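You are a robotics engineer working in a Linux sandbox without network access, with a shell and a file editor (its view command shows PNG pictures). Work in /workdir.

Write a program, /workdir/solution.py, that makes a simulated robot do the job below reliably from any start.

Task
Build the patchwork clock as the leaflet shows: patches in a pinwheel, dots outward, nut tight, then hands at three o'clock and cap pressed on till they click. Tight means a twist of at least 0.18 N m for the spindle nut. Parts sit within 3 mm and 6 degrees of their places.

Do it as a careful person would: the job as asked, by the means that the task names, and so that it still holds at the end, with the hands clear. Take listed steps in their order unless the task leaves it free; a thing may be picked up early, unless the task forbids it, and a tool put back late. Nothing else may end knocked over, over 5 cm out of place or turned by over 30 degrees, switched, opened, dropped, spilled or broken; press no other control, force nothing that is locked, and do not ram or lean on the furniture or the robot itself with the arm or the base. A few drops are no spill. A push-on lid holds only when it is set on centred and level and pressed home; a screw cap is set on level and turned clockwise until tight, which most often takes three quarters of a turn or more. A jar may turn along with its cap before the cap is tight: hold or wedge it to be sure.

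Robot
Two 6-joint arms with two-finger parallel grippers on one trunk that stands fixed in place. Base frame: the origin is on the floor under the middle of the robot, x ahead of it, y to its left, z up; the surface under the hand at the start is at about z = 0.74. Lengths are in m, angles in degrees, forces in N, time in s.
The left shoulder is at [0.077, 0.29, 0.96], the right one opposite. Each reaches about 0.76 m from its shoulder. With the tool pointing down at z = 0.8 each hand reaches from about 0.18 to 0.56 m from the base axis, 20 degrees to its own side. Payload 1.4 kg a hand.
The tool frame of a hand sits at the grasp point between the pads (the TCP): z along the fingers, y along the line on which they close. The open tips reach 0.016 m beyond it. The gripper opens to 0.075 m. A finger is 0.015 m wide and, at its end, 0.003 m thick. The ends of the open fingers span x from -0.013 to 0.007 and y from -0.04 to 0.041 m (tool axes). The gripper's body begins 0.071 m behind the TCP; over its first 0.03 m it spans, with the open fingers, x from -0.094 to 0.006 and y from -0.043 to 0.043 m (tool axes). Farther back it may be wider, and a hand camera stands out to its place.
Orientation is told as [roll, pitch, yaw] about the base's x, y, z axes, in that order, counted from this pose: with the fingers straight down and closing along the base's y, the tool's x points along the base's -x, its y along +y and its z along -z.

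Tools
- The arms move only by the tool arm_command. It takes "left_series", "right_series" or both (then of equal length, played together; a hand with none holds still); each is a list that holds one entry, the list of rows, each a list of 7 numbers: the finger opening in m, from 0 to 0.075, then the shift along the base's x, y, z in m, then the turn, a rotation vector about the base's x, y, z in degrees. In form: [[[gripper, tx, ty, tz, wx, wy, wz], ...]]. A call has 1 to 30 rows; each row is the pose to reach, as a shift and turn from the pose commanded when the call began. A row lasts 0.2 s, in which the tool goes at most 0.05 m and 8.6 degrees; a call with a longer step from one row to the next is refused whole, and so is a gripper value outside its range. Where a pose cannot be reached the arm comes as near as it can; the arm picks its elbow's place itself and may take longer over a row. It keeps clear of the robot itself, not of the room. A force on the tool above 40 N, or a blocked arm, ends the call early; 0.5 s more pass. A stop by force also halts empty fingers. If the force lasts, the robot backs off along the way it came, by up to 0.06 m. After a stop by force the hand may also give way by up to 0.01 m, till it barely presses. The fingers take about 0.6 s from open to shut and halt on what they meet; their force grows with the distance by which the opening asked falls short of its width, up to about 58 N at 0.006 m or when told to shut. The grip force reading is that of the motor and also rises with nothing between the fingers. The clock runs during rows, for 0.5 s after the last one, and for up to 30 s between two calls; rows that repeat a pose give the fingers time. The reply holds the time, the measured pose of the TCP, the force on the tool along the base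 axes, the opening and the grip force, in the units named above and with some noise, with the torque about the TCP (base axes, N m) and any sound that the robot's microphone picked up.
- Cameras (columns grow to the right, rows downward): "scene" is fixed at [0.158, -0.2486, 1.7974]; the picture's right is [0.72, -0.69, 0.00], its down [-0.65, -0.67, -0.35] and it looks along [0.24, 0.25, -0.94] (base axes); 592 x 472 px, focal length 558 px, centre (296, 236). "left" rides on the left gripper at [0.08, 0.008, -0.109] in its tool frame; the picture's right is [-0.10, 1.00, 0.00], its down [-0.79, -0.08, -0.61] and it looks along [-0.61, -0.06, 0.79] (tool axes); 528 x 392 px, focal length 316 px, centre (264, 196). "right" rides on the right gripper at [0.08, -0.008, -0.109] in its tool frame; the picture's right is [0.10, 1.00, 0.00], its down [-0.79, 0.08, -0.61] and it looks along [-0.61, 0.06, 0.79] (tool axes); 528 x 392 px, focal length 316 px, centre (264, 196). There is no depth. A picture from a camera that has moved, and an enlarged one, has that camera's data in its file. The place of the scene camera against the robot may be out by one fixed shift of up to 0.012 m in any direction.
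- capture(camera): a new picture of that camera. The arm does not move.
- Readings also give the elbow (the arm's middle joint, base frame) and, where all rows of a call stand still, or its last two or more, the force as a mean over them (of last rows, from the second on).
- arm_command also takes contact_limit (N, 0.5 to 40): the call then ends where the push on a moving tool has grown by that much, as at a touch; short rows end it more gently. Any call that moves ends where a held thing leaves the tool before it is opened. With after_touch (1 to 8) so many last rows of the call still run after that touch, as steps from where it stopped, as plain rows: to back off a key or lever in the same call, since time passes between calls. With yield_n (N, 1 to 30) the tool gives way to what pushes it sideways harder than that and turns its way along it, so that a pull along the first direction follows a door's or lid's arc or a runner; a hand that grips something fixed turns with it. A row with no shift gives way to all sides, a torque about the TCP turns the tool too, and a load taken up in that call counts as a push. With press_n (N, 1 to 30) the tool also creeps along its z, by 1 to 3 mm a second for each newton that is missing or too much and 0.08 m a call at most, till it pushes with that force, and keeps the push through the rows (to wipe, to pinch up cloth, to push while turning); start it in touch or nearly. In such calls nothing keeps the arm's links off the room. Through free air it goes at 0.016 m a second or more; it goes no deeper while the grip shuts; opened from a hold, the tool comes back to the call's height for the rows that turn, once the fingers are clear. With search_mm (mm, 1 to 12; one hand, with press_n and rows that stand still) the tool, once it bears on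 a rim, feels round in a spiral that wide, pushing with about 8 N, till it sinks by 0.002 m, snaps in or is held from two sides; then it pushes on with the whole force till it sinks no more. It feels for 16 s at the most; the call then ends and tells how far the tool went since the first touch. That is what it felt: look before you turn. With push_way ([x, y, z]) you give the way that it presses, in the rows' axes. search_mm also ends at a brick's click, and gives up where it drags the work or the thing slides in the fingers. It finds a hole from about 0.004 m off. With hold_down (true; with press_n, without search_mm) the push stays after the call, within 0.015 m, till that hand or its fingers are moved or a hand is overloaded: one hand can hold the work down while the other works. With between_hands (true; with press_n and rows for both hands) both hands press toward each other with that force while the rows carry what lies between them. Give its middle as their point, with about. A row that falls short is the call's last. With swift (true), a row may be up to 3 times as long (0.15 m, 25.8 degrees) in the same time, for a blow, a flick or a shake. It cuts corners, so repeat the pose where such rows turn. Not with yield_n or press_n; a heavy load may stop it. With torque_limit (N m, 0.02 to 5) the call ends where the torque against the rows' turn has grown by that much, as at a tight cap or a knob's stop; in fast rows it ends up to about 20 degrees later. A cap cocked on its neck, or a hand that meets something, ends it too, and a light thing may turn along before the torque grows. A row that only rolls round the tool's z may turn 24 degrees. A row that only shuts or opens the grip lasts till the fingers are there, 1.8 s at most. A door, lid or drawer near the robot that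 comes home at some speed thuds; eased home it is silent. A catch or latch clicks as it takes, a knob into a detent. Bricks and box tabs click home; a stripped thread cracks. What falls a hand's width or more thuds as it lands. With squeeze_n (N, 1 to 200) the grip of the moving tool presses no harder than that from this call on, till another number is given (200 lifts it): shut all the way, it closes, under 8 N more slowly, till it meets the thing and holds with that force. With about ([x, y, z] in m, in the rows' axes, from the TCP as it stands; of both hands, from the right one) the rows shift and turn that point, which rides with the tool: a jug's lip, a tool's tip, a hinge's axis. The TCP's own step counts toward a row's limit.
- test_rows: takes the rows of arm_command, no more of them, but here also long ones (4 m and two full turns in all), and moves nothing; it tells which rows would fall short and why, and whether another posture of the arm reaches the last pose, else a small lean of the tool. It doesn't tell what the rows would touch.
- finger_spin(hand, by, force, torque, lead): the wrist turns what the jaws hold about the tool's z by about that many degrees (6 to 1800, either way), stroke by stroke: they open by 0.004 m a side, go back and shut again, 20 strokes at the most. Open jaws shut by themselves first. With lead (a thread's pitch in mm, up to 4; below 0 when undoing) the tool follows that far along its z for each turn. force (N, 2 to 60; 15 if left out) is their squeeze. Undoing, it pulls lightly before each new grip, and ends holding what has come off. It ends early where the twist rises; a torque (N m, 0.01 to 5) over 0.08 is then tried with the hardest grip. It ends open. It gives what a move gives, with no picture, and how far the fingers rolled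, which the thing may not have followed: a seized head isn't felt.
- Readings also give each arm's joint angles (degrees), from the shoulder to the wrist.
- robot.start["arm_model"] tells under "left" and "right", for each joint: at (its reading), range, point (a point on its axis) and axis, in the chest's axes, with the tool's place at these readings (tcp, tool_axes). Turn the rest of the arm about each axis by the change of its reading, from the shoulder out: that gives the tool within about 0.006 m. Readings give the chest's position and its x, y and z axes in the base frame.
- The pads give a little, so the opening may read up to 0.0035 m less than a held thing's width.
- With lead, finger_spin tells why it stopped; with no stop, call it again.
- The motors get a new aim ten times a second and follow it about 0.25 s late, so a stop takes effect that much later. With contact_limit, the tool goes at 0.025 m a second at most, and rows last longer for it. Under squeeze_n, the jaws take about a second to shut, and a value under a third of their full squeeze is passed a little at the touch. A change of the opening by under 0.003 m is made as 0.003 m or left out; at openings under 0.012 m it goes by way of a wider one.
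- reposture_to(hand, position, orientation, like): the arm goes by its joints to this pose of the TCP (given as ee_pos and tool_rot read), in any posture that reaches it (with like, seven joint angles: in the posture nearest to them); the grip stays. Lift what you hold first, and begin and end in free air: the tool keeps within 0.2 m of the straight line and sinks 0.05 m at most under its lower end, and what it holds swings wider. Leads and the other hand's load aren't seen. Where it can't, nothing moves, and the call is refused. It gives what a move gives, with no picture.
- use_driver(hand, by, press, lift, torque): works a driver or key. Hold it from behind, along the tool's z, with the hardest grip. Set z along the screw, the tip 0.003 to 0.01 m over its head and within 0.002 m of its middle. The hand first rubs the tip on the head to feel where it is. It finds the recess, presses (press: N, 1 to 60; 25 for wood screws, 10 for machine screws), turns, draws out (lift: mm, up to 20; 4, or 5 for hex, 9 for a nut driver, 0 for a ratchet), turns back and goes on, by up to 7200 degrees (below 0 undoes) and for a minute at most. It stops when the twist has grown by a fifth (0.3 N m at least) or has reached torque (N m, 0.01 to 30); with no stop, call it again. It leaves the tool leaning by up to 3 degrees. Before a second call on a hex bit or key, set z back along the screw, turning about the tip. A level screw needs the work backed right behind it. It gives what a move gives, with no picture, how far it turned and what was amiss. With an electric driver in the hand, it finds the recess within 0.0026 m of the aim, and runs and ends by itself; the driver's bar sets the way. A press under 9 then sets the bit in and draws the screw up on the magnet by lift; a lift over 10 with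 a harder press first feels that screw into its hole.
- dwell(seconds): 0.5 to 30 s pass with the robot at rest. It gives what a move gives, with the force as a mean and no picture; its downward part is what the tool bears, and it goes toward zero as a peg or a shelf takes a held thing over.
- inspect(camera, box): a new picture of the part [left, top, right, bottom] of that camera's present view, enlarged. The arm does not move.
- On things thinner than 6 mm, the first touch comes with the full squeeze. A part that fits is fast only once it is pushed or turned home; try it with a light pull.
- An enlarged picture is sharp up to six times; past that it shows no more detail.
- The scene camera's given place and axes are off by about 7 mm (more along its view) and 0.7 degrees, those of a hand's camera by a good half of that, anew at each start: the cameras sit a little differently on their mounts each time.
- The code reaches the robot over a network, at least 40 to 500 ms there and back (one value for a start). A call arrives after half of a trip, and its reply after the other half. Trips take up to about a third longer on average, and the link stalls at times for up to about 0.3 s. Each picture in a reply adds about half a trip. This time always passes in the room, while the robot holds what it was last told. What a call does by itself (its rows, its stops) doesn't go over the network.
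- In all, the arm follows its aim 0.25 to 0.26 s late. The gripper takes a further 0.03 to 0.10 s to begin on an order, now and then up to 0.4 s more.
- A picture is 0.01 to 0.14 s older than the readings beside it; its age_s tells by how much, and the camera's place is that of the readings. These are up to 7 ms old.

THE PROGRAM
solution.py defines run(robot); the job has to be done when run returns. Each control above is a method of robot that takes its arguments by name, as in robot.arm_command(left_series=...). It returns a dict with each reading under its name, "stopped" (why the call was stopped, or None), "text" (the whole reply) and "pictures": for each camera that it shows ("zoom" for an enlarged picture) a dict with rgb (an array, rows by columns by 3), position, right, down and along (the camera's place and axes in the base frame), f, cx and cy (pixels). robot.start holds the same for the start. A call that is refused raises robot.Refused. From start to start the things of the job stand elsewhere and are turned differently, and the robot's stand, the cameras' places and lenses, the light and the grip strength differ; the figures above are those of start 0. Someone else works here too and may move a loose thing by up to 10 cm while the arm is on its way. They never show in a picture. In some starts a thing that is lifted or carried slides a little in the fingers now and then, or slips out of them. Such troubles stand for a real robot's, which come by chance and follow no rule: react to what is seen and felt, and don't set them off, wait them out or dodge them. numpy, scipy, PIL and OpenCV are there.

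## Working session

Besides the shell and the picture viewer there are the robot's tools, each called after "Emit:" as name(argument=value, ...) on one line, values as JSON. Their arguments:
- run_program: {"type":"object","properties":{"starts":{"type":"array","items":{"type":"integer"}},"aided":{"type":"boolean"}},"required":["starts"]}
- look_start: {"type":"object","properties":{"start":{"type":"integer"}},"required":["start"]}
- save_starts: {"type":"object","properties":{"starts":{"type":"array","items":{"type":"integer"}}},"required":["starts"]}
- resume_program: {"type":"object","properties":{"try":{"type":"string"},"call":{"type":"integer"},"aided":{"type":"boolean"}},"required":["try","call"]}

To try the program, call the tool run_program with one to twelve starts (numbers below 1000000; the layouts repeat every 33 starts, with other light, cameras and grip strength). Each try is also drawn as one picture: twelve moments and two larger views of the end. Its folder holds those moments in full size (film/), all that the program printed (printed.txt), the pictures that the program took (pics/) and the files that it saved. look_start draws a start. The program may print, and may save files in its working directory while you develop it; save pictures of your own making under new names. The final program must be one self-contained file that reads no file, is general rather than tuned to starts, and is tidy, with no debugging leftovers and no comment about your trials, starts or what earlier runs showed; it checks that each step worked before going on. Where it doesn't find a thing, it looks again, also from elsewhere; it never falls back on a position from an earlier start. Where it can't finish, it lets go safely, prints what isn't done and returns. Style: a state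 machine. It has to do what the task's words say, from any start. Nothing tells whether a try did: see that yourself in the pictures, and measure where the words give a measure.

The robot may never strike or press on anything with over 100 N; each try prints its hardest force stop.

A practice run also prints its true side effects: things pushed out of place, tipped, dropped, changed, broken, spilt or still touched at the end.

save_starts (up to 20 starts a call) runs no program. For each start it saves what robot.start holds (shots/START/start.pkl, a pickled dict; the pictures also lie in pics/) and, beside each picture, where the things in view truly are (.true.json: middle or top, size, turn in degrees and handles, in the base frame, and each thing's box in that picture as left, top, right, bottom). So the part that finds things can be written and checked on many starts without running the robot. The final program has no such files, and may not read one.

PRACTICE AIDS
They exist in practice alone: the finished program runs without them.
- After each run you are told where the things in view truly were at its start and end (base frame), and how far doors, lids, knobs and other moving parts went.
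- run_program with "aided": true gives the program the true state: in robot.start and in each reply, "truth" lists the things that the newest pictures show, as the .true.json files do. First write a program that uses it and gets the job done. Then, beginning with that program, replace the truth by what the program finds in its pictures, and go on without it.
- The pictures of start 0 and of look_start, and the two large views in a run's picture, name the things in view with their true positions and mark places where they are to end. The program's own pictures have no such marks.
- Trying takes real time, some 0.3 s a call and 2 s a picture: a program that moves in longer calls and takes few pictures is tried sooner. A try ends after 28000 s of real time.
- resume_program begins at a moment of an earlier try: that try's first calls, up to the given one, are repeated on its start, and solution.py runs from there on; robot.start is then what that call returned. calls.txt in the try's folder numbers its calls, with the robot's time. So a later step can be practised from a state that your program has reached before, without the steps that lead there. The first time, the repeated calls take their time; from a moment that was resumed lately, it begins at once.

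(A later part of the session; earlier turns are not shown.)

View /workdir/dev/m1.png

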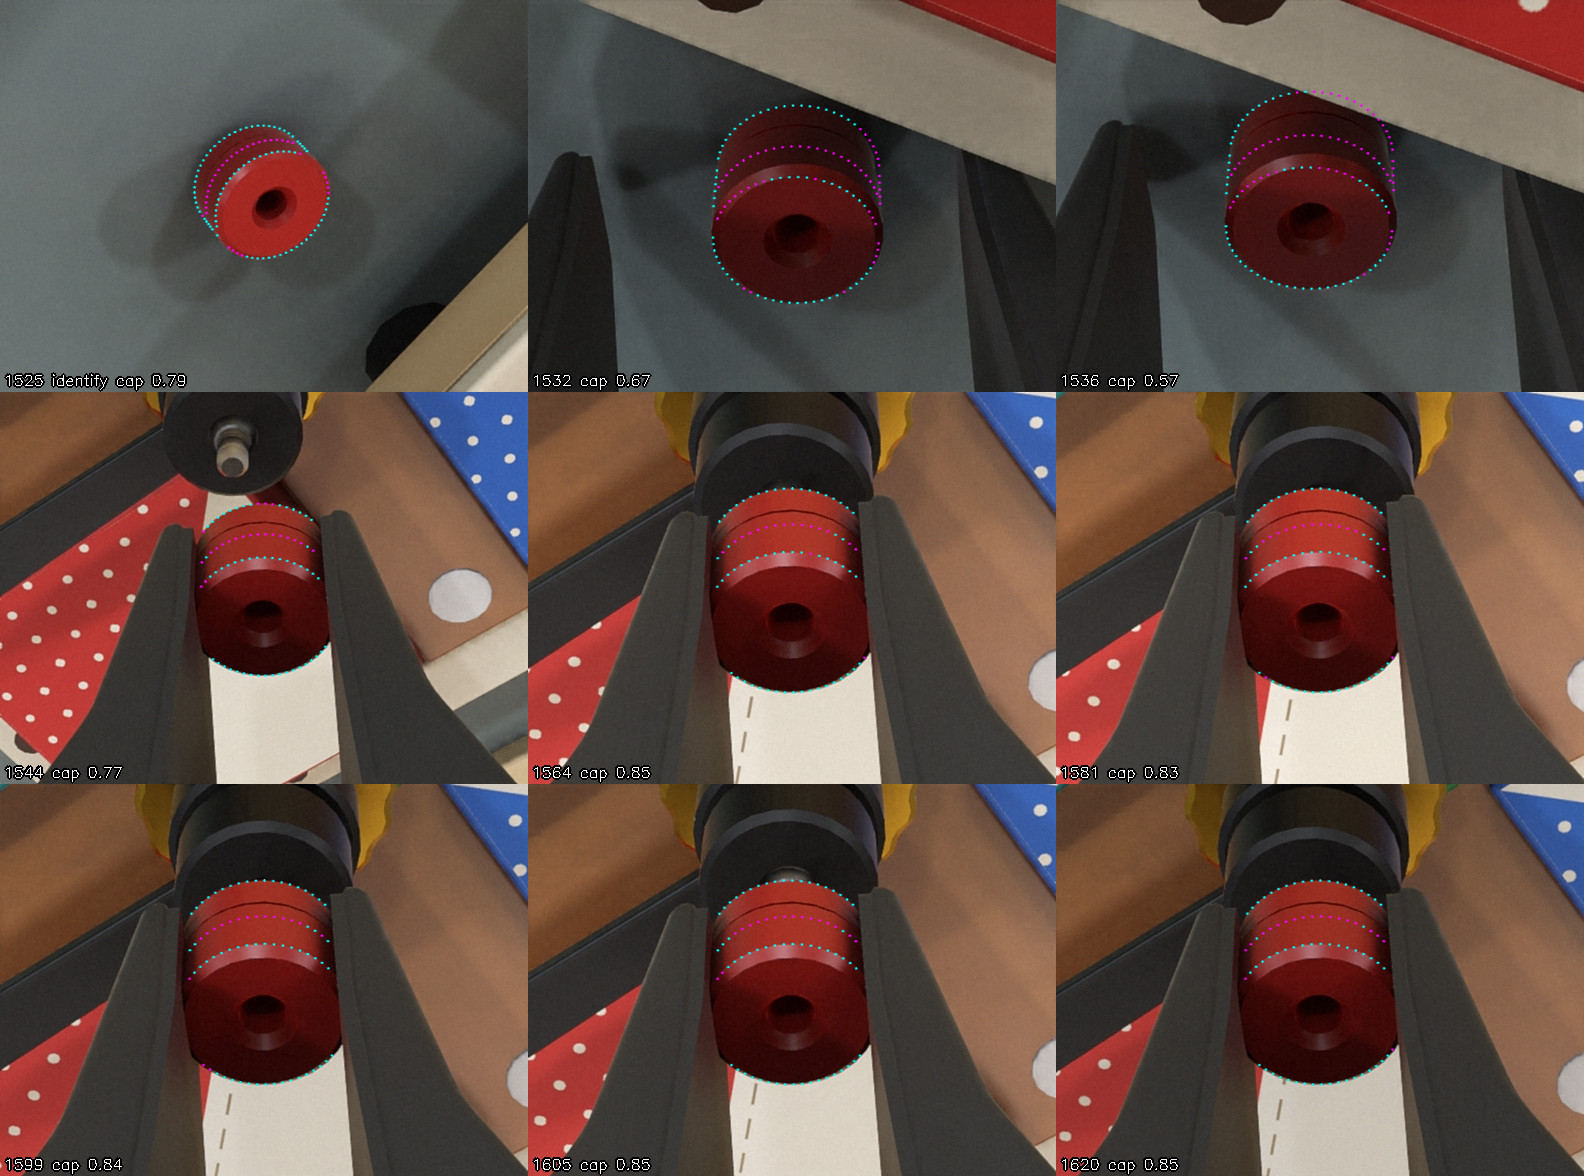

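```bash
cd /workdir; cat src/c_vision.py
```

```text
from b_shapes import *  #DEV


# ---------------------------------------------------------------- seeing

# Range of hue, weights of log red, green and blue that give the strength, and its least value.
COLOURS = {
    "red": ((-25, 10), (1, -1, 0), 0.45),
    "glossy red": ((-25, 30), (1, -1, 0), 0.3),
    "brown": ((8, 31), (2, -2, 0), 0.5),
    "brass": ((22, 60), (0.4, 0.4, -0.8), 0.5),
    "yellow": ((38, 64), (0, 1, -1), 0.5),
    "green": ((95, 157), (-1, 1, 0), 0.25),
    "teal": ((158, 200), (-1, 1, 0), 0.35),
    "blue": ((205, 245), (-1, 0, 1), 0.45),
}
BLACKEST_OTHER = 0.62
MOST_TINT = 1.0


def sample(image, pixels):
    pixels = pixels.astype(np.float32)
    return cv2.remap(image, pixels[..., 0], pixels[..., 1], cv2.INTER_LINEAR, borderMode=cv2.BORDER_REPLICATE)


class View:
    """A picture, the camera's pose in the room, and the bodies that hide things from it."""

    def __init__(self, picture, camera, gripper):
        self.rgb = np.ascontiguousarray(picture["rgb"], np.uint8)
        self.image = cv2.GaussianBlur(self.rgb.astype(np.float32), (0, 0), 0.8)
        self.f, self.centre = picture["f"], np.array([picture["cx"], picture["cy"]]) - 0.5
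        self.size = np.array(self.rgb.shape[1::-1])
        self.camera, self.gripper, self.blockers = camera, gripper, gripper
        self._strengths = {}

    def behind(self, hulls):
        """The same view, allowing for more bodies of the room that hide things."""
        view, into_camera = copy.copy(self), inv(self.camera)
        view.blockers = self.gripper + [hull.moved(into_camera) for hull in hulls]
        return view

    def project(self, points):
        return self.f * points[..., :2] / np.maximum(points[..., 2:], 1.0) + self.centre

    def rays(self, pixels):
        flat = (np.asarray(pixels, float) - self.centre) / self.f
        return unit(np.concatenate([flat, np.ones_like(flat[..., :1])], -1))

    def on_level(self, pixels, z):
        """Where the pixels' rays meet the level z of the room."""
        rays, eye = self.rays(pixels) @ self.camera[:3, :3].T, self.camera[:3, 3]
        return eye + rays * (z - eye[2]) / np.minimum(rays[..., 2:], -1e-3)

    def contains(self, pixels, margin=4):
        return ((pixels > margin) & (pixels < self.size - 1 - margin)).all(-1)

    def strength(self, colour):
        """How strongly each pixel shows a colour, and the least that a thing of that colour shows."""
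        if colour not in self._strengths:
            if colour in COLOURS:
                (low, high), weights, least = COLOURS[colour]
                hue = cv2.cvtColor(self.image, cv2.COLOR_RGB2HSV)[..., 0]
                gate = np.clip(((high - low) / 2 + 3 - np.abs(wrap(hue - (low + high) / 2))) / 3, 0, 1)
                value = gate * cv2.transform(cv2.log(self.image + 10), np.array([weights], np.float32))
            elif colour == "black":
                red, green, blue = cv2.split(cv2.log((self.image + 10) / 265))
                lightest = np.maximum(red, green)
                tint = np.maximum(lightest, blue) - np.minimum(np.minimum(red, green), blue)
                value, least = -lightest * np.clip((MOST_TINT - tint) / 0.4, 0.2, 1), BLACKEST_OTHER
            else:
                value, least = cv2.log((self.image[..., 0] + 10) / 265), -1.6
            self._strengths[colour] = value, least
        return self._strengths[colour]

    def paint(self, canvas, corners, value, origin=(0, 0), scale=1.0):
        pixels = np.clip((self.project(corners) - origin) * scale, -2e4, 2e4)
        cv2.fillConvexPoly(canvas, cv2.convexHull(np.rint(pixels * 8).astype(np.int32)), value, shift=3)

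    def hidden(self):
        if "hidden" not in self._strengths:
            mask = np.zeros(self.rgb.shape[:2], np.uint8)
            for hull in self.gripper:
                self.paint(mask, hull.corners, 1)
            self._strengths["hidden"] = cv2.dilate(mask, np.ones((int(self.f / 70) | 1,) * 2, np.uint8)) > 0
        return self._strengths["hidden"]

    def shows(self, points):
        """Whether each point of the room is in the picture and not behind the gripper."""
        pixels = self.project(apply(inv(self.camera), points))
        column, row = np.clip(pixels, 0, self.size - 1).astype(int).T
        return self.contains(pixels) & ~self.hidden()[row, column]

    def colour_at(self, colour, points):
        strength, least = self.strength(colour)
        return sample(strength, self.project(apply(inv(self.camera), points))[None])[0] > least

    def draw(self, shape, T, origin, scale, size):
        """A small picture of the labels that the shape would show."""
        canvas, eye = np.zeros((size, size), np.uint8), inv(T)[:3, 3]
        order = range(len(shape.pieces))
        for i in order if eye[2] > 0 else reversed(order):
            self.paint(canvas, apply(T, shape.pieces[i].corners), shape.labels[i], origin, scale)
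        for corners, normal, label in shape.marks:
            if label == LIGHT and (eye - corners[0]) @ normal > 0:
                self.paint(canvas, apply(T, corners), label, origin, scale)
        return canvas


class Edges:
    """The edges of a shape at a pose, each matched to the likeliest edge of the picture near it."""

    def __init__(self, view, shape, T, reach):
        points, tangent, out, kind, weight, glossy = shape.visible_edges(T)
        pixels = view.project(points)
        rays, distance = unit(points), norm(points, axis=1)
        keep = view.contains(pixels) & (first_hit(view.blockers, rays, 0.5) > distance)
        if shape.colour == "black":
            on_black = np.isfinite(first_hit([hull for hull in view.blockers if hull.black], rays, 0.5))
            kind = np.where(on_black, CREASE, kind)
        self.share_seen = weight[keep].sum() / max(weight.sum(), 1e-9)
        self.points, self.pixels, self.kind, self.weight = points[keep], pixels[keep], kind[keep], weight[keep]
        along = unit(view.project(self.points + 0.1 * tangent[keep]) - self.pixels)
        self.normal = along[:, ::-1] * (1, -1)
        outward = view.project(self.points + 0.1 * out[keep]) - self.pixels
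        self.normal *= np.where((self.normal * outward).sum(1) < 0, -1, 1)[:, None]
        self.offset, self.quality, self.coloured = np.zeros((3, len(self.points)))
        if len(self.points):
            self._match(view, shape.edge_colour, along, glossy[keep], reach)

    def _match(self, view, colour, along, glossy, reach):
        window = int(np.clip(reach / 2.5, 3, 8))
        steps = np.arange(-reach - window, reach + window + 1)
        line = self.pixels[:, None] + steps[:, None] * self.normal[:, None]
        profile = sum(sample(view.image, line + k * along[:, None]) for k in (-1.2, 0, 1.2)) / 3
        slope = norm(np.gradient(profile, axis=1), axis=2)
        middle = np.arange(window, len(steps) - window)

        def sides(values):
            total = np.cumsum(np.pad(values, ((0, 0), (1, 0))), axis=1)
            return ((total[:, middle] - total[:, middle - window]) / window,
                    (total[:, middle + window + 1] - total[:, middle + 1]) / window)

        strength, least = view.strength(colour)
        inner, outer = sides(sample(strength, line))
        light_in, light_out = sides(np.log(profile.min(2) + 10))
        peak, kind = slope[:, middle], self.kind[:, None]
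        own = np.clip((inner - least) / 0.15 + 1, 0, 1)
        own_beyond, step = outer > least - 0.1, 4 * peak / (norm(profile[:, middle], axis=2) + 15)
        contrast = np.select([kind == OUTLINE, kind == LIGHT_INSIDE, kind == DARK_INSIDE],
                             [own * (inner - outer), light_in - light_out, light_out - light_in],
                             own * own_beyond * step)
        sheen = glossy[:, None] * (1 - own) * np.clip((np.exp(light_in) - 90) / 30, 0, 1)
        contrast = np.maximum(contrast, sheen * (own_beyond | (kind == OUTLINE)) * np.minimum(step, 0.1))
        quality = np.tanh(contrast / 0.25) * np.clip((peak - 1.0) / 3, 0, 1)
        quality *= (peak >= slope[:, middle - 1]) & (peak > slope[:, middle + 1])
        best = (quality * np.sqrt(peak) * np.exp(-(steps[middle] / reach) ** 2)).argmax(1)
        rows, at = np.arange(len(best)), middle[best]
        before, here, after = (slope[rows, at + k] for k in (-1, 0, 1))
        self.offset = steps[at] + np.clip((after - before) / np.maximum(4 * here - 2 * (before + after), 1e-6), -1, 1)
        self.quality, self.coloured = quality[rows, best], own[rows, best]

    def jacobian(self, view, origin):
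        """Pixels of offset for each millimetre and degree of a step of the pose."""
        depth = self.points[:, 2:]
        shift = np.c_[self.normal, -(self.normal * self.points[:, :2] / depth).sum(1)] * view.f / depth
        return np.c_[shift, np.cross(self.points - origin, shift) * DEG]

    def score(self, tolerance, among=True):
        weight = among * self.weight * np.where(self.kind == CREASE, 0.4, 1)
        found = weight * np.minimum(self.quality / 0.25, 1) * np.exp(-(self.offset / tolerance) ** 2 / 2)
        pale = found @ ((self.kind <= CREASE) & (self.coloured < 0.3))
        sure = found.sum() - pale
        return (sure + min(0.8 * pale, 2 * sure)) / (weight.sum() + 2)


class Fit:
    """The pose of a shape in a camera's frame, refined on the edges of the picture."""

    def __init__(self, view, shape, T, slack, spread=(30, 30)):
        """Searches up to slack millimetres from T; spread is how far it is likely to be shifted and turned."""
        self.view, self.shape, self.start = view, shape, T
        scale = view.f / max(T[2, 3], 30)
        stiffness = np.diag(np.repeat(spread, 3) ** -2.0)
        if shape.bladed and shape.edge_on(T):
            stiffness[3:, 3:] += 10 * np.outer(T[:3, 2], T[:3, 2])
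        reach, self.noise = min(slack * scale, 45), 0.35 + shape.roughness * scale
        last = max(3, int(3 * self.noise))
        reaches = []
        while reach > last:
            reaches.append(int(reach))
            reach *= 0.7
        for reach in reaches + [last] * 3:
            edges = Edges(view, shape, T, reach)
            J, pull, step = edges.jacobian(view, T[:3, 3]), step_between(T, self.start), np.zeros(6)
            for width in np.geomspace(reach * 0.6, max(reach / 6, self.noise), 4):
                weight = edges.weight * edges.quality / (1 + ((edges.offset - J @ step) / width / 1.5) ** 2) ** 2
                weighted = J.T * weight / (2 * width) ** 2
                self.information = weighted @ J
                step = np.linalg.solve(self.information + stiffness, weighted @ edges.offset + stiffness @ pull)
            T = stepped(T, step / max(1, norm(step[3:]) / 10))
        self.T, self.edges = T, Edges(view, shape, T, last)
        self.score, self.share_seen = self.edges.score(1.5 * self.noise), self.edges.share_seen
        if shape.bladed and shape.edge_on(T):
            # Only the two ends of its hub tell a hand that is seen edge-on from any dark line.
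            ends = np.abs(self.edges.normal @ unit(T[:2, 2])) < 0.3
            self.score *= min(self.edges.score(2.5 * self.noise, ends) + 0.15, 1)

    @property
    def in_room(self):
        return self.view.camera @ self.T

    @cached_property
    def on_body(self):
        return self.shape.pieces[-1].moved(self.T).distance(self.edges.points) < 1

    @property
    def body_score(self):
        """The score without the blade of a hand, which any dark line can feign."""
        return self.edges.score(1.5 * self.noise, self.on_body)

    @property
    def shows_blade(self):
        return (~self.on_body).sum() > 12 and self.edges.score(1.5 * self.noise, ~self.on_body) > 0.45

    @property
    def outlines_blade(self):
        """Whether the blade's whole outline is found, point and all."""
        return self.edges.score(1.5 * self.noise, ~self.on_body & (self.edges.kind == OUTLINE)) > 0.85

    @property
    def standout(self):
        """By how much the body shows its colour more strongly than most of what lies round it."""
        corners = self.view.project(apply(self.T, self.shape.pieces[-1].corners))
        spokes = cv2.convexHull(corners.astype(np.float32))[:, 0] - corners.mean(0)
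        strength, _ = self.view.strength(self.shape.colour)
        rings = sample(strength, corners.mean(0) + np.multiply.outer((0.3, 0.55, 0.8, 1.25, 1.45), spokes))
        return np.percentile(np.median(rings[:3]) - rings[3:].min(0), 30)


def spots(view, colour, level, smallest, largest):
    """The places, at a level of the room, of the sharply bounded spots of a colour and a size in mm2."""
    strength, least = view.strength(colour)
    sharpness = cv2.morphologyEx(strength, cv2.MORPH_GRADIENT, np.ones((3, 3), np.uint8)) * ~view.hidden()
    found = []
    for threshold in least + np.arange(0, 1.5 if colour == "black" else 0.75, 0.12):
        mask = ((strength > threshold) & ~view.hidden()).astype(np.uint8)
        for contour in cv2.findContours(mask, cv2.RETR_LIST, cv2.CHAIN_APPROX_NONE)[0]:
            area, rim = -cv2.contourArea(contour, True), contour[:, 0]
            if area > 12:
                place = view.on_level(rim.mean(0), level)
                if smallest < area * (apply(inv(view.camera), place)[2] / view.f) ** 2 < largest:
                    found.append((np.percentile(sharpness[rim[:, 1], rim[:, 0]], [20, 50]).mean(), place))
    kept = []
    for clearness, place in sorted(found, key=lambda entry: -entry[0]):
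        if clearness > 0.12 and all(norm(place - other) > 18 for other in kept):
            kept.append(place)
    return kept


def edge_field(strength, seen, faint):
    """A field whose sum over a region tells how well sharp edges enclose it."""
    slope_y, slope_x = np.gradient(cv2.GaussianBlur(strength, (0, 0), 1))
    steepness = np.hypot(slope_x, slope_y)
    gain = seen * steepness / (steepness ** 2 + faint ** 2)
    return -np.gradient(slope_x * gain, axis=1) - np.gradient(slope_y * gain, axis=0)


def guesses(view, shape, place, rotations):
    """For each rotation, the pose near a place of the room whose outline fits best; the likeliest first."""
    size, centre = 48, shape.middle
    place = apply(inv(view.camera), place)
    scale = size * place[2] / (view.f * 1.15 * shape.span)
    origin = view.project(place) - size / 2 / scale
    crop = np.c_[np.eye(2) * 3 * scale, 1 + 3 * (size / 2 - origin * scale)]
    strength, least = view.strength(shape.colour)
    strength = cv2.warpAffine(strength, crop, (6 * size, 6 * size), borderMode=cv2.BORDER_REPLICATE)
    seen = cv2.warpAffine((~view.hidden()).astype(np.uint8), crop, (6 * size, 6 * size))
    field = edge_field(strength, seen * (cv2.dilate(strength, np.ones((7, 7))) > least), 0.04)
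    field = cv2.GaussianBlur(cv2.resize(field, (2 * size, 2 * size), interpolation=cv2.INTER_AREA), (0, 0), 0.6)
    found = []
    for R in rotations:
        R = view.camera[:3, :3].T @ R
        T = pose(R, place - R @ centre)
        drawn = (view.draw(shape, T, origin - 1 / (3 * scale), 3 * scale, 3 * size) == BODY).astype(np.float32)
        drawn = cv2.resize(drawn, (size, size), interpolation=cv2.INTER_AREA)
        _, match, _, at = cv2.minMaxLoc(cv2.matchTemplate(field, drawn, cv2.TM_CCORR))
        shift = np.r_[(np.array(at) - size / 2) / scale * place[2] / view.f, 0]
        found.append((match / (np.hypot(*np.gradient(drawn)).sum() + 1) ** 0.6, shifted(T, shift)))
    return [T for _, T in sorted(found, key=lambda entry: -entry[0])]


def followed(view, shape, T, slack, spread=(6, 3)):
    """A fit near a pose in the room; the search is widened up to the slack if a narrow one fails."""
    T = inv(view.camera) @ T
    fit = Fit(view, shape, T, min(slack, 5), spread)
    if slack > 5:
        for shift in at_height(circle(0.7 * slack, 8), 0):
            if fit.score < 0.55:
                fit = max(fit, Fit(view, shape, shifted(T, shift), 5, spread), key=by_score)
    return fit


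def better(fit, other):
    """The other fit if it is clearly better, and not just for taking more of its edges to be hidden."""
    return other if other.score * min(other.share_seen / max(fit.share_seen, 0.01), 1) > fit.score + 0.03 else fit


def polished(fit):
    """The best of a fit and of new fits begun near it."""
    upward, tilts = fit.T[:3, 2], [(3, np.r_[0, 0, 0, 7 * axis]) for axis in (X, -X, Y, -Y)]
    shifts = [(4, np.r_[shift * upward, 0, 0, 0]) for shift in (6, -6)]
    for slack, step in [(6, np.zeros(6)), *shifts, *tilts, (1.5, np.zeros(6))]:
        if fit.score < 0.85:
            fit = better(fit, Fit(fit.view, fit.shape, stepped(fit.T, step), slack))
    if fit.shape.outline_symmetry < 360:
        poses = [fit.T @ pose(rz(yaw)) for yaw in range(0, 360, fit.shape.outline_symmetry)]
        agreement = np.array([print_agreement(fit.view, fit.shape, T) for T in poses])
        if agreement.max() > max(agreement[0], 0) + 0.25:
            note("  print turned", agreement)  #DEV
            return Fit(fit.view, fit.shape, poses[agreement.argmax()], 3)
    return fit


def right_way_up(fit):
    """The best of a hand's fit and those of the hand on its other face and lying flat, which look much the same."""
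    if fit.shape.bladed:
        T = fit.in_room
        flat = inv(fit.view.camera) @ pose(rz(math.atan2(T[1, 0], T[0, 0]) / DEG), apply(T, Z) - Z)
        for start, spread in ((fit.T @ pose(rx(180), 2 * Z), 30), (flat, 3)):
            fit = better(fit, Fit(fit.view, fit.shape, start, 4, (30, spread)))
    return fit


def print_agreement(view, shape, T):
    """The correlation of the picture's lightness with a shape's light print at a pose."""
    points = apply(T, shape.face)
    pixels = view.project(points)
    seen = view.contains(pixels) & (first_hit(view.blockers, unit(points), 1) > norm(points, axis=1))
    if seen.sum() < 20 or unit(points.mean(0)) @ T[:3, 2] > -0.15:
        return 0.0
    colours = sample(view.image, pixels[None])[0][seen]
    covariance = np.cov(2 * colours.min(1) - colours.max(1), shape.printed[seen])
    return covariance[0, 1] / math.sqrt((covariance[0, 0] + 50) * (covariance[1, 1] + 0.005))


def fused(T, fits):
    """The pose near T of a carrier, from fits of things that ride on it, each with its play in the carrier's axes."""
    information, pull, axes = np.diag([0.01] * 3 + [0.2] * 3), np.zeros(6), np.kron(np.eye(2), T[:3, :3])
    for fit, play in fits:
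        lever = np.eye(6)
        lever[:3, 3:] = np.cross(np.eye(3), fit.start[:3, 3] - T[:3, 3]).T * DEG
        depth = np.r_[unit(fit.T[:3, 3]), 0, 0, 0] * norm(play[:3])
        doubt = axes * play ** 2 @ axes.T + np.outer(depth, depth)
        weight = lever.T @ np.linalg.solve(np.eye(6) + fit.information @ doubt, fit.information)
        information, pull = information + weight @ lever, pull + weight @ step_between(fit.start, fit.T)
    return stepped(T, np.linalg.solve(information, pull))


def by_score(fit):
    return fit.score


def dark_dots(view):
    """The pixels of small dark dots on a light ground."""
    grey = view.image[..., 0]
    ground = cv2.morphologyEx(grey, cv2.MORPH_CLOSE, np.ones((15, 15), np.uint8))
    mask = ((grey < 0.72 * ground) & (ground > 110) & ~view.hidden()).astype(np.uint8)
    _, _, boxes, middles = cv2.connectedComponentsWithStats(mask)
    width, height, area = boxes[:, 2:].T
    return middles[(area > 2) & (area > 0.45 * width * height) & (np.maximum(width, height) < 16)]


def clock_guesses(view):
    """Poses of the clock, but for a number of quarter turns, that suit the dots in a view."""
    pixels = dark_dots(view)
    places = view.on_level(pixels, CLOCK_FLOOR + RIM_DOTS[0, 2])
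    pixels, seen = pixels[on_bench(places)], places[on_bench(places), :2] @ (1, 1j)
    model, found = RIM_DOTS[:, :2] @ (1, 1j), {}
    for (a, b), (i, j) in itertools.product(itertools.permutations(seen, 2), [(0, 1), (1, 2), (0, 2), (1, 3)]):
        factor = (b - a) / (model[j] - model[i])
        if 0.85 < abs(factor) < 1.15:
            gaps = np.abs((a + (model - model[i]) * factor)[:, None] - seen)
            near = gaps.min(1) < 9
            if near.sum() >= 4:
                found[frozenset(gaps.argmin(1)[near])] = RIM_DOTS[near], pixels[gaps.argmin(1)[near]]
    for points, matched in sorted(found.values(), key=lambda entry: -len(entry[0]))[:4]:
        flat = (matched - view.centre) / view.f
        _, vectors, shifts, _ = cv2.solvePnPGeneric(points, flat, np.eye(3), None, flags=cv2.SOLVEPNP_IPPE)
        for vector, shift in zip(vectors, shifts):
            T = view.camera @ pose(turn(vector.ravel() / DEG), shift.ravel())
            if tilt_of(T) < 14 and abs(T[2, 3] - CLOCK_FLOOR) < 50:
                yield T


def on_bench(points):
    """Whether points lie over the part of the table that is in front of the leaflet."""
    return (points[..., 0] > 160) & (points[..., 0] < 720) & (np.abs(points[..., 1]) < 580)
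```

```bash
cd /workdir; for r in 151 153 154 155; do echo == $r; grep "DROPPED\|board \|calibrated" runs/045_start$r/trace.txt | cut -c1-150; done; dev/tr 045_start151 643 672 . 150 | head -40; ls runs/045_start151 runs/045_start151/keep | head -20
```

```text
== 151
[48] calibrated 11 9.46 [ 5.05 -3.05 -3.1  -3.25] [443.1   -1.87 769.47] 0.48
[68] board 169.76033 0 [452. 230. 746.]
[68] board 261.21735 2 [ 478. -226.  746.]
[300] DROPPED strip 2 [452.37 -22.24 883.37]
[643] DROPPED yellow patch [478.98  44.88 882.82]
== 153
[48] calibrated 12 1.10 [ 5.27 -4.   -3.2  -4.2 ] [429.63  48.07 769.59] 1.30
[68] board 174.4206 0 [462. 266. 746.]
[68] board 256.7006 0 [ 474. -186.  746.]
[172] DROPPED centre square [ 484.18 -120.24  855.48]
[479] DROPPED strip 3 [515.42 -47.49 877.7 ]
== 154
[48] calibrated 12 4.73 [ 4.97 -4.05 -3.2  -4.  ] [469.64  51.63 769.01] -0.06
[68] board 174.28687 0 [464. 276. 746.]
[68] board 292.22137 2 [ 490. -174.  746.]
[282] DROPPED strip 1 [365.89 103.75 888.04]
[374] DROPPED strip 2 [ 577.37 -199.38  844.51]
== 155
[48] calibrated 12 1.88 [ 6.02 -4.   -3.55 -3.85] [388.35  34.73 769.32] -7.48
[68] board 172.60489 -1 [488. 248. 746.]
[68] board 281.2028 -3 [ 476. -204.  746.]
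[281] DROPPED strip 1 [ 592.23 -112.73  840.19]
[431] DROPPED strip 2 [437.88 -21.32 880.22]
[567] DROPPED strip 3 [ 466.52 -122.12  845.7 ]
[716] DROPPED red patch [311.95 -93.39 879.53]
[643] DROPPED yellow patch [478.98 44.88 882.82]
[643] TROUBLE practice drop
[643] STATE recover t 706.10
[644] STATE choose t 707.40
[644] PART yellow patch 2
[644] STATE find t 707.40
[648] identify yellow patch False 0.57 0.57 1.00 0.57 [639.6 7.28 735.81] 0.28
[648] identify yellow patch True 0.93 0.93 1.00 0.88 [639.51 7.32 753.83] 179.74
[649] identify blue patch False 0.83 0.83 0.21 0.00 [519. 276.74 727.15] 4.20
[649] STATE verify t 711.80
[649] STATE plan t 711.80
[649] plan none
[649] TROUBLE there is no way to take the yellow patch
[649] STATE recover t 711.80
[649] STATE choose t 711.80
[649] PART yellow patch 3
[649] STATE find t 711.80
[653] identify yellow patch False 0.56 0.56 1.00 0.46 [636.35 5.79 739.08] 0.58
[653] identify yellow patch True 0.90 0.90 1.00 0.75 [636.39 5.96 757.08] 179.47
[653] STATE verify t 716.40
[653] STATE plan t 716.40
[653] plan none
[653] TROUBLE there is no way to take the yellow patch
[653] STATE recover t 716.40
[653] STATE choose t 716.40
[653] PART yellow patch 4
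[653] STATE find t 716.40
[657] identify yellow patch False 0.57 0.57 1.00 0.37 [636.21 6.01 739.04] 0.55
[657] identify yellow patch True 0.91 0.91 1.00 0.66 [636.22 6.18 757.05] 179.50
[657] STATE verify t 720.40
[660] print turned [-0.1 0.28 0.11 -0.26]
[660] identify yellow patch False 0.56 0.56 1.00 0.36 [635.98 5.97 738.94] 0.55
[660] identify yellow patch True 0.91 0.91 1.00 0.66 [636.01 6.13 756.95] 179.50
[663] identify yellow patch False 0.54 0.54 1.00 0.00 [640.29 4.13 738.51] 0.50
[663] identify yellow patch True 0.92 0.92 1.00 -0.05 [640.14 4.15 756.5] 179.50
[666] print turned [-0.1 0.29 0.11 -0.27]
[666] identify yellow patch False 0.56 0.56 1.00 0.36 [635.11 5.01 739.04] 0.52
[666] identify yellow patch True 0.91 0.91 1.00 0.66 [635.15 5.16 757.03] 179.53
[669] identify yellow patch False 0.54 0.54 1.00 0.34 [633.65 6.13 739.46] 0.55
[669] identify yellow patch True 0.88 0.88 1.00 0.63 [633.54 6.26 757.46] 179.48
runs/045_start151:
calls.txt
ck
dbg
film.png
keep
moves.pkl
printed.txt
solution.py
trace.txt

runs/045_start151/keep:
0072_identify-strip-1-False.pkl
0073_identify-strip-1-False.pkl
0074_identify-strip-1-False.pkl
0075_identify-strip-1-False.pkl
0076_identify-cap-False.pkl
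0076_identify-red-patch-False.pkl
0077_identify-teal-patch-False.pkl
0078_identify-yellow-patch-False.pkl
```

View /workdir/runs/045_start151/film.png

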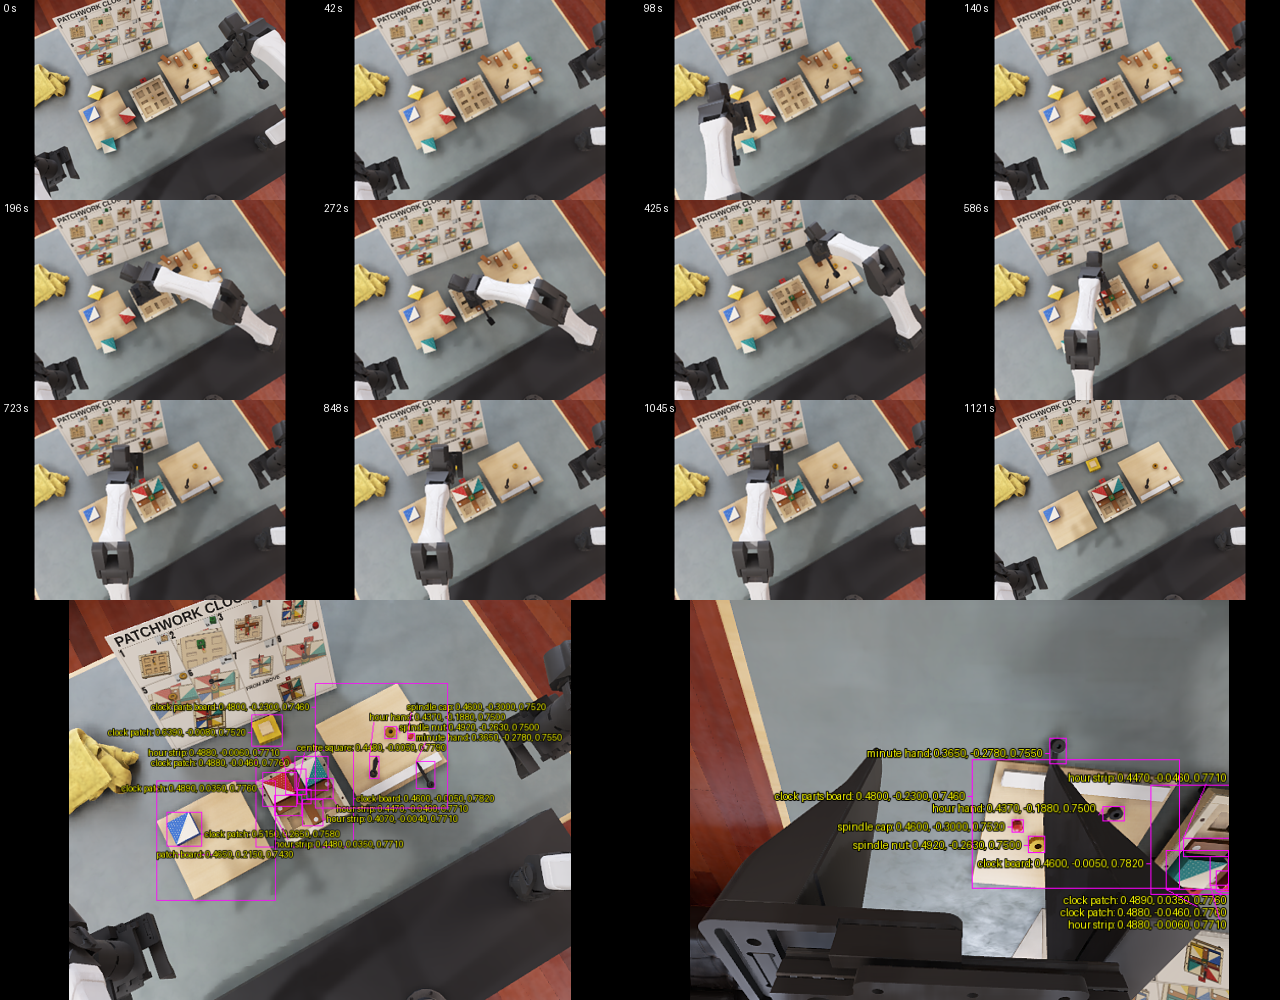

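```bash
cd /workdir/dev; cat devsol.py tum.py; sed -n 1,200p ../src/trace_dev.py | grep -n "def checkpoint" -A22; ls ../runs/045_start151/ck | tail -5; ls ../runs/045_start151/ck | grep -E "^06(4|5)"; ls ../runs/045_start153/ck | grep -E "^048"; ls ../runs/045_start155/ck | grep -E "^080"; dev=1; cd ..; dev/tr 045_start154 374 540 "identify|STATE (find|approach|pick)|TROUBLE|plan|approach" 150 | head -50
```

```text
import os
os.environ['OPENBLAS_NUM_THREADS']='1'
import sys,traceback
sys.path.insert(0,'/workdir/src')
from g_job import *
def main(robot,resume=None,hook=None,after=None,pics=True,skip=()):
    TR["skip"]=skip
    robot=Counted(robot);TR['pics']=pics;TR['hook']=hook
    try:
        if resume: job,state=restore(resume,robot)
        else: job=Job(robot);state=job.begin
        if after: after(job,state)
        else: job.run(state)
    except StopIteration: pass
    except Exception:
        note(traceback.format_exc());print(traceback.format_exc()[-600:])
    note('END',TR['t'])
    try: verdict(robot.capture(camera='scene').get('truth'))
    except Exception: note(traceback.format_exc())
def verdict(truth):
    if not truth: return
    c=[t for t in truth if t['name']=='clock board'][0];R=rz(c['yaw']+90);o=np.array(c['centre'])*1000-R@(12,0,0);o[2]=0
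    out=[];bad=[];k=0;n=0
    for t in truth:
        p=R.T@(np.array(t['centre'])*1000-o);y=t['yaw']-c['yaw'];nm=t['name']
        if nm=='clock patch': w=rz(-90*k)@(40.5,40.5,776);y=wrap(y+90*k);k+=1
        elif nm=='hour strip': a=90*round(math.atan2(p[1],p[0])/DEG/90);w=rz(a)@(40.5,0,771);y=wrap(y-a)
        elif nm=='centre square': w=(0,0,779);y=wrap(y,90)
        elif nm=='spindle nut': w=(0,0,792.5);y=0
        elif nm=='hour hand': w=(0,-18.5,803.5);y=wrap(y)
        elif nm=='minute hand': w=(30,0,813.5);y=wrap(y)
        elif nm=='spindle cap': w=(0,0,825);y=0
        else: continue
        n+=1;d=norm(p-w);tl=min(t['tilt'],180-t['tilt']);s=f"{nm.split()[-1]} {d:.1f}/{y:.0f}/{tl}";out.append(s)
        if d>2.8 or abs(y)>5.5 or tl>5.5: bad.append(s)
    note('VERDICT','OK' if n==13 and not bad else f'BAD seen {n} {bad}');note('  truth',' '.join(out))
def is_start(robot,*ns):
    def key(s): return np.r_[s['left_ee_pos'],s['right_ee_pos'],s['pictures']['scene']['position']]
    return any(np.abs(key(robot.start)-key(pickle.load(open(f'/workdir/shots/{n}/start.pkl','rb')))).max()<6e-4 for n in ns)
import os
os.environ['OPENBLAS_NUM_THREADS']='1'
import sys,pickle,time
sys.path.insert(0,'/workdir/src')
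from g_job import *
class Rb: start=pickle.load(open('/workdir/shots/0/start.pkl','rb'));Refused=KeyError
def job(idx,c=(428,56)):
    j=Job(Rb());b=j.bench;b.clock=pose(np.eye(3),(*c,CLOCK_FLOOR))
    b.slabs=[Slab(pose(p=(465,265,TABLE+6)),(100,100)),Slab(pose(p=(480,-180,TABLE+6)),(115,115))];b.slabs.append(Slab(b.slabs[1].T@pose(p=(-95,0,7)),(11,101)))
    for i,p in enumerate(b.parts[:idx]): p.seat=b.free_seats(p)[0]
    j.part=b.parts[idx];return j
def lay(j,R,xy):
    p=j.part;T=pose(R,(*xy,0));pts=apply(T,p.shape.corners);T[2,3]=j.bench.level(np.array([[*xy,0.]]))[0]-pts[:,2].min();p.lies_at(T);return T
def tell(j):
    p=j.part;c=Planner(j.bench,j.arms,p).first_grasp()
    if c.arm is None: return 'none',None
    g=c.T;way='ends sides faces'.split()[np.abs(g[:3,1]).argmax()];mis=math.acos(min(1,np.abs(g[:3,1]).max()))/DEG
    j.arm=c.arm;j.held=p.clamped(inv(g),g[:3,1]);p.lose()
    try: nx=j.carry().__name__
    except Trouble: return f'{way} {c.cost:.1f} nowhere',None
    return f'{c.arm.name[0]} {way} mis{mis:.0f} c{c.cost:.1f} {nx[:3]} t{tilt_of(j.choice.T):.0f}',j.choice.T
if __name__=='__main__':
  idx=int(sys.argv[1])
  for lean in eval(sys.argv[2]):
    for xy in ((278,80),(280,-75),(540,-150)):
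        out=[]
        for yaw in range(0,360,60):
            j=job(idx);lay(j,rz(yaw)@rx(lean),xy);out.append(tell(j)[0])
        print(lean,xy,' | '.join(out),flush=True)
43:def checkpoint(job,state):
44-    note('STATE',state.__name__,'t',TR['t'],'cpu',time.process_time())
45-    t=TR['truth']
46-    if job.bench.parts[0].attempts and all(k in t for k in('clock board','centre square')):
47-        y=float((t['centre square']['yaw']-t['clock board']['yaw']+45)%90-45)
48-        if y!=TR.get('sq'): TR['sq']=y;note('  TRUE square',y,'clock',t['clock board']['yaw'],job.part and job.part.name,'before',state.__name__)
49-    os.makedirs('ck',exist_ok=True)
50-    for a in job.arms: a.first_picture['rgb']=None
51-    with open(f"ck/{TR['calls']:04d}_{state.__name__}.pkl",'wb') as f: _P(f).dump(job)
52-    for a in job.arms: a.first_picture['rgb']=np.zeros((392,528,3),np.uint8)
53-    if TR.get('hook'): TR['hook'](job,state)
54-def restore(path,robot):
55-    class U(pickle.Unpickler):
56-        def persistent_load(s,i): return robot
57-    job=U(open(path,'rb')).load();n,st=os.path.basename(path)[:-4].split('_',1);TR['calls']=int(n)
58-    import e_world
59-    for a in job.arms: a.first_picture['rgb']=np.zeros((392,528,3),np.uint8)
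60-    for p,q in zip(job.bench.parts,e_world.parts_in_order()):
61-        for k,v in vars(q).items():
62-            if k in('shape','seats','tips','ledges','body','hub') or not hasattr(p,k): setattr(p,k,v)
63-    fresh=e_world.Bench()
64-    for k,v in vars(fresh).items():
65-        if k.endswith('shape') or not hasattr(job.bench,k): setattr(job.bench,k,v)
0901_plan.pkl
0901_recover.pkl
0917_choose.pkl
0917_find.pkl
0917_recover.pkl
0643_recover.pkl
0644_choose.pkl
0644_find.pkl
0649_choose.pkl
0649_find.pkl
0649_plan.pkl
0649_recover.pkl
0649_verify.pkl
0653_choose.pkl
0653_find.pkl
0653_plan.pkl
0653_recover.pkl
0653_verify.pkl
0657_verify.pkl
0480_choose.pkl
0480_find.pkl
0484_choose.pkl
0484_find.pkl
0484_plan.pkl
0484_recover.pkl
0484_verify.pkl
0488_verify.pkl
0803_choose.pkl
0803_find.pkl
0803_plan.pkl
0803_recover.pkl
0803_verify.pkl
[374] TROUBLE practice drop
[375] STATE find t 448.60
[394] identify strip 2 False 0.56 0.56 0.51 0.00 [678.51 -571.06 750.84] 44.25
[394] identify strip 2 True 0.86 0.86 0.29 -0.05 [674.49 -565.6 749.73] 18.46
[407] identify strip 2 False 0.89 0.89 0.21 0.00 [544.02 -558.75 752.8] 42.91
[407] identify strip 2 True 0.88 0.88 0.22 -0.05 [558.26 -560.43 761.65] 133.55
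[411] identify strip 2 False 0.87 0.87 0.30 0.00 [643.75 -187.95 754.63] 24.77
[411] identify strip 2 True 0.87 0.87 0.33 -0.05 [653.24 -184.07 752.41] 92.23
[412] identify strip 2 False 0.87 0.87 0.13 0.00 [559.34 -198.28 743.2] 0.22
[412] identify strip 2 True 0.88 0.88 0.15 -0.05 [560.77 -200.89 744.77] 15.65
[422] identify strip 2 False 0.57 0.57 0.83 0.57 [446.88 -591.1 735.02] 30.76
[422] identify strip 2 True 0.50 0.50 0.99 0.45 [452.58 -576.22 753.13] 8.19
[425] identify strip 2 False 0.32 0.32 1.00 0.32 [431.02 -590.66 741.81] 51.01
[425] identify strip 2 True 0.53 0.53 1.00 0.38 [472.08 -587.3 751.6] 144.55
[428] identify strip 2 False 0.37 0.37 1.00 0.37 [476.12 -584.66 753.99] 14.65
[428] identify strip 2 True 0.80 0.80 1.00 -0.05 [439.31 -577.28 780.23] 101.22
[431] identify strip 2 True 0.53 0.53 1.00 0.48 [451.47 -627.12 749.16] 85.92
[434] identify strip 2 True 0.32 0.32 1.00 0.27 [457.09 -586.46 741.35] 82.76
[437] identify strip 2 False 0.45 0.45 1.00 0.45 [458.95 -573.6 765.94] 37.64
[437] identify strip 2 True 0.51 0.51 1.00 0.36 [457.66 -569.01 772.12] 141.75
[437] STATE plan t 529.90
[437] plan right 3.54 open 38.60 [-0.26 0. 17.89] q [-26.95 52.92 84.1 29.15 -22.99 32.] pitch 6.00
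[437] STATE approach t 529.90
[442] STATE find t 538.40
[458] identify strip 2 False 0.72 0.72 0.84 0.72 [411.83 -565.93 761.45] 47.28
[458] identify strip 2 True 0.69 0.69 0.81 0.54 [408.64 -568.03 772.74] 131.55
[458] STATE plan t 559.60
[458] plan right 6.47 open 38.60 [-4.22 0. 18.1] q [-56.04 73.24 50.45 74.38 57.29 46.54] pitch 36.00
[458] STATE approach t 559.60
[463] identify strip 2 False 0.56 0.56 1.00 0.56 [592.9 -250.75 755.19] 9.36
[463] identify strip 2 True 0.77 0.77 1.00 -0.05 [659.25 -181.95 742.8] 88.02
[473] identify strip 2 False 0.56 0.56 0.75 0.56 [549.28 -236.23 770.61] 44.06
[473] identify strip 2 True 0.53 0.53 0.94 0.48 [569.24 -210.44 758.41] 4.04
[479] identify strip 2 False 0.54 0.54 1.00 0.00 [595.64 -210.11 785.07] 5.09
[479] identify strip 2 True 0.54 0.54 1.00 -0.05 [595.57 -210.14 785.11] 5.07
[479] STATE plan t 593.10
[479] plan right 5.18 open 72.00 [-0. 3.4 18.43] q [5.5 63.1 55.5 47.14 -10.72 -25.3] pitch 30.00
[479] STATE approach t 593.10
[484] identify strip 2 False 0.58 0.58 0.47 0.00 [701.78 -561.94 750.86] 36.81
[484] identify strip 2 True 0.49 0.49 0.77 0.44 [705.83 -549.66 746.61] 19.62
[485] STATE find t 601.90
[492] identify strip 2 False 0.60 0.60 0.82 0.60 [649.77 -170.57 754.22] 5.13
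[492] identify strip 2 True 0.63 0.63 0.77 0.58 [651.14 -169.73 753.1] 22.06
[495] identify strip 2 False 0.63 0.63 1.00 0.00 [656.53 -179.44 750.79] 20.02
[495] identify strip 2 True 0.91 0.91 1.00 -0.05 [667.69 -176.24 748.48] 87.17
[495] STATE plan t 611.70
[495] plan right 8.50 open 72.32 [0.35 4.22 18.1] q [8.78 67.91 51.06 31.82 9.6 7.64] pitch 36.00
[495] STATE approach t 611.70
[498] approach 0.56 [0. 0. -0.26 0.96 -15.26 -4.83] [0.8 -12.02 7.03 0. 0. 0.] 0.06
[499] STATE plan t 618.70
```

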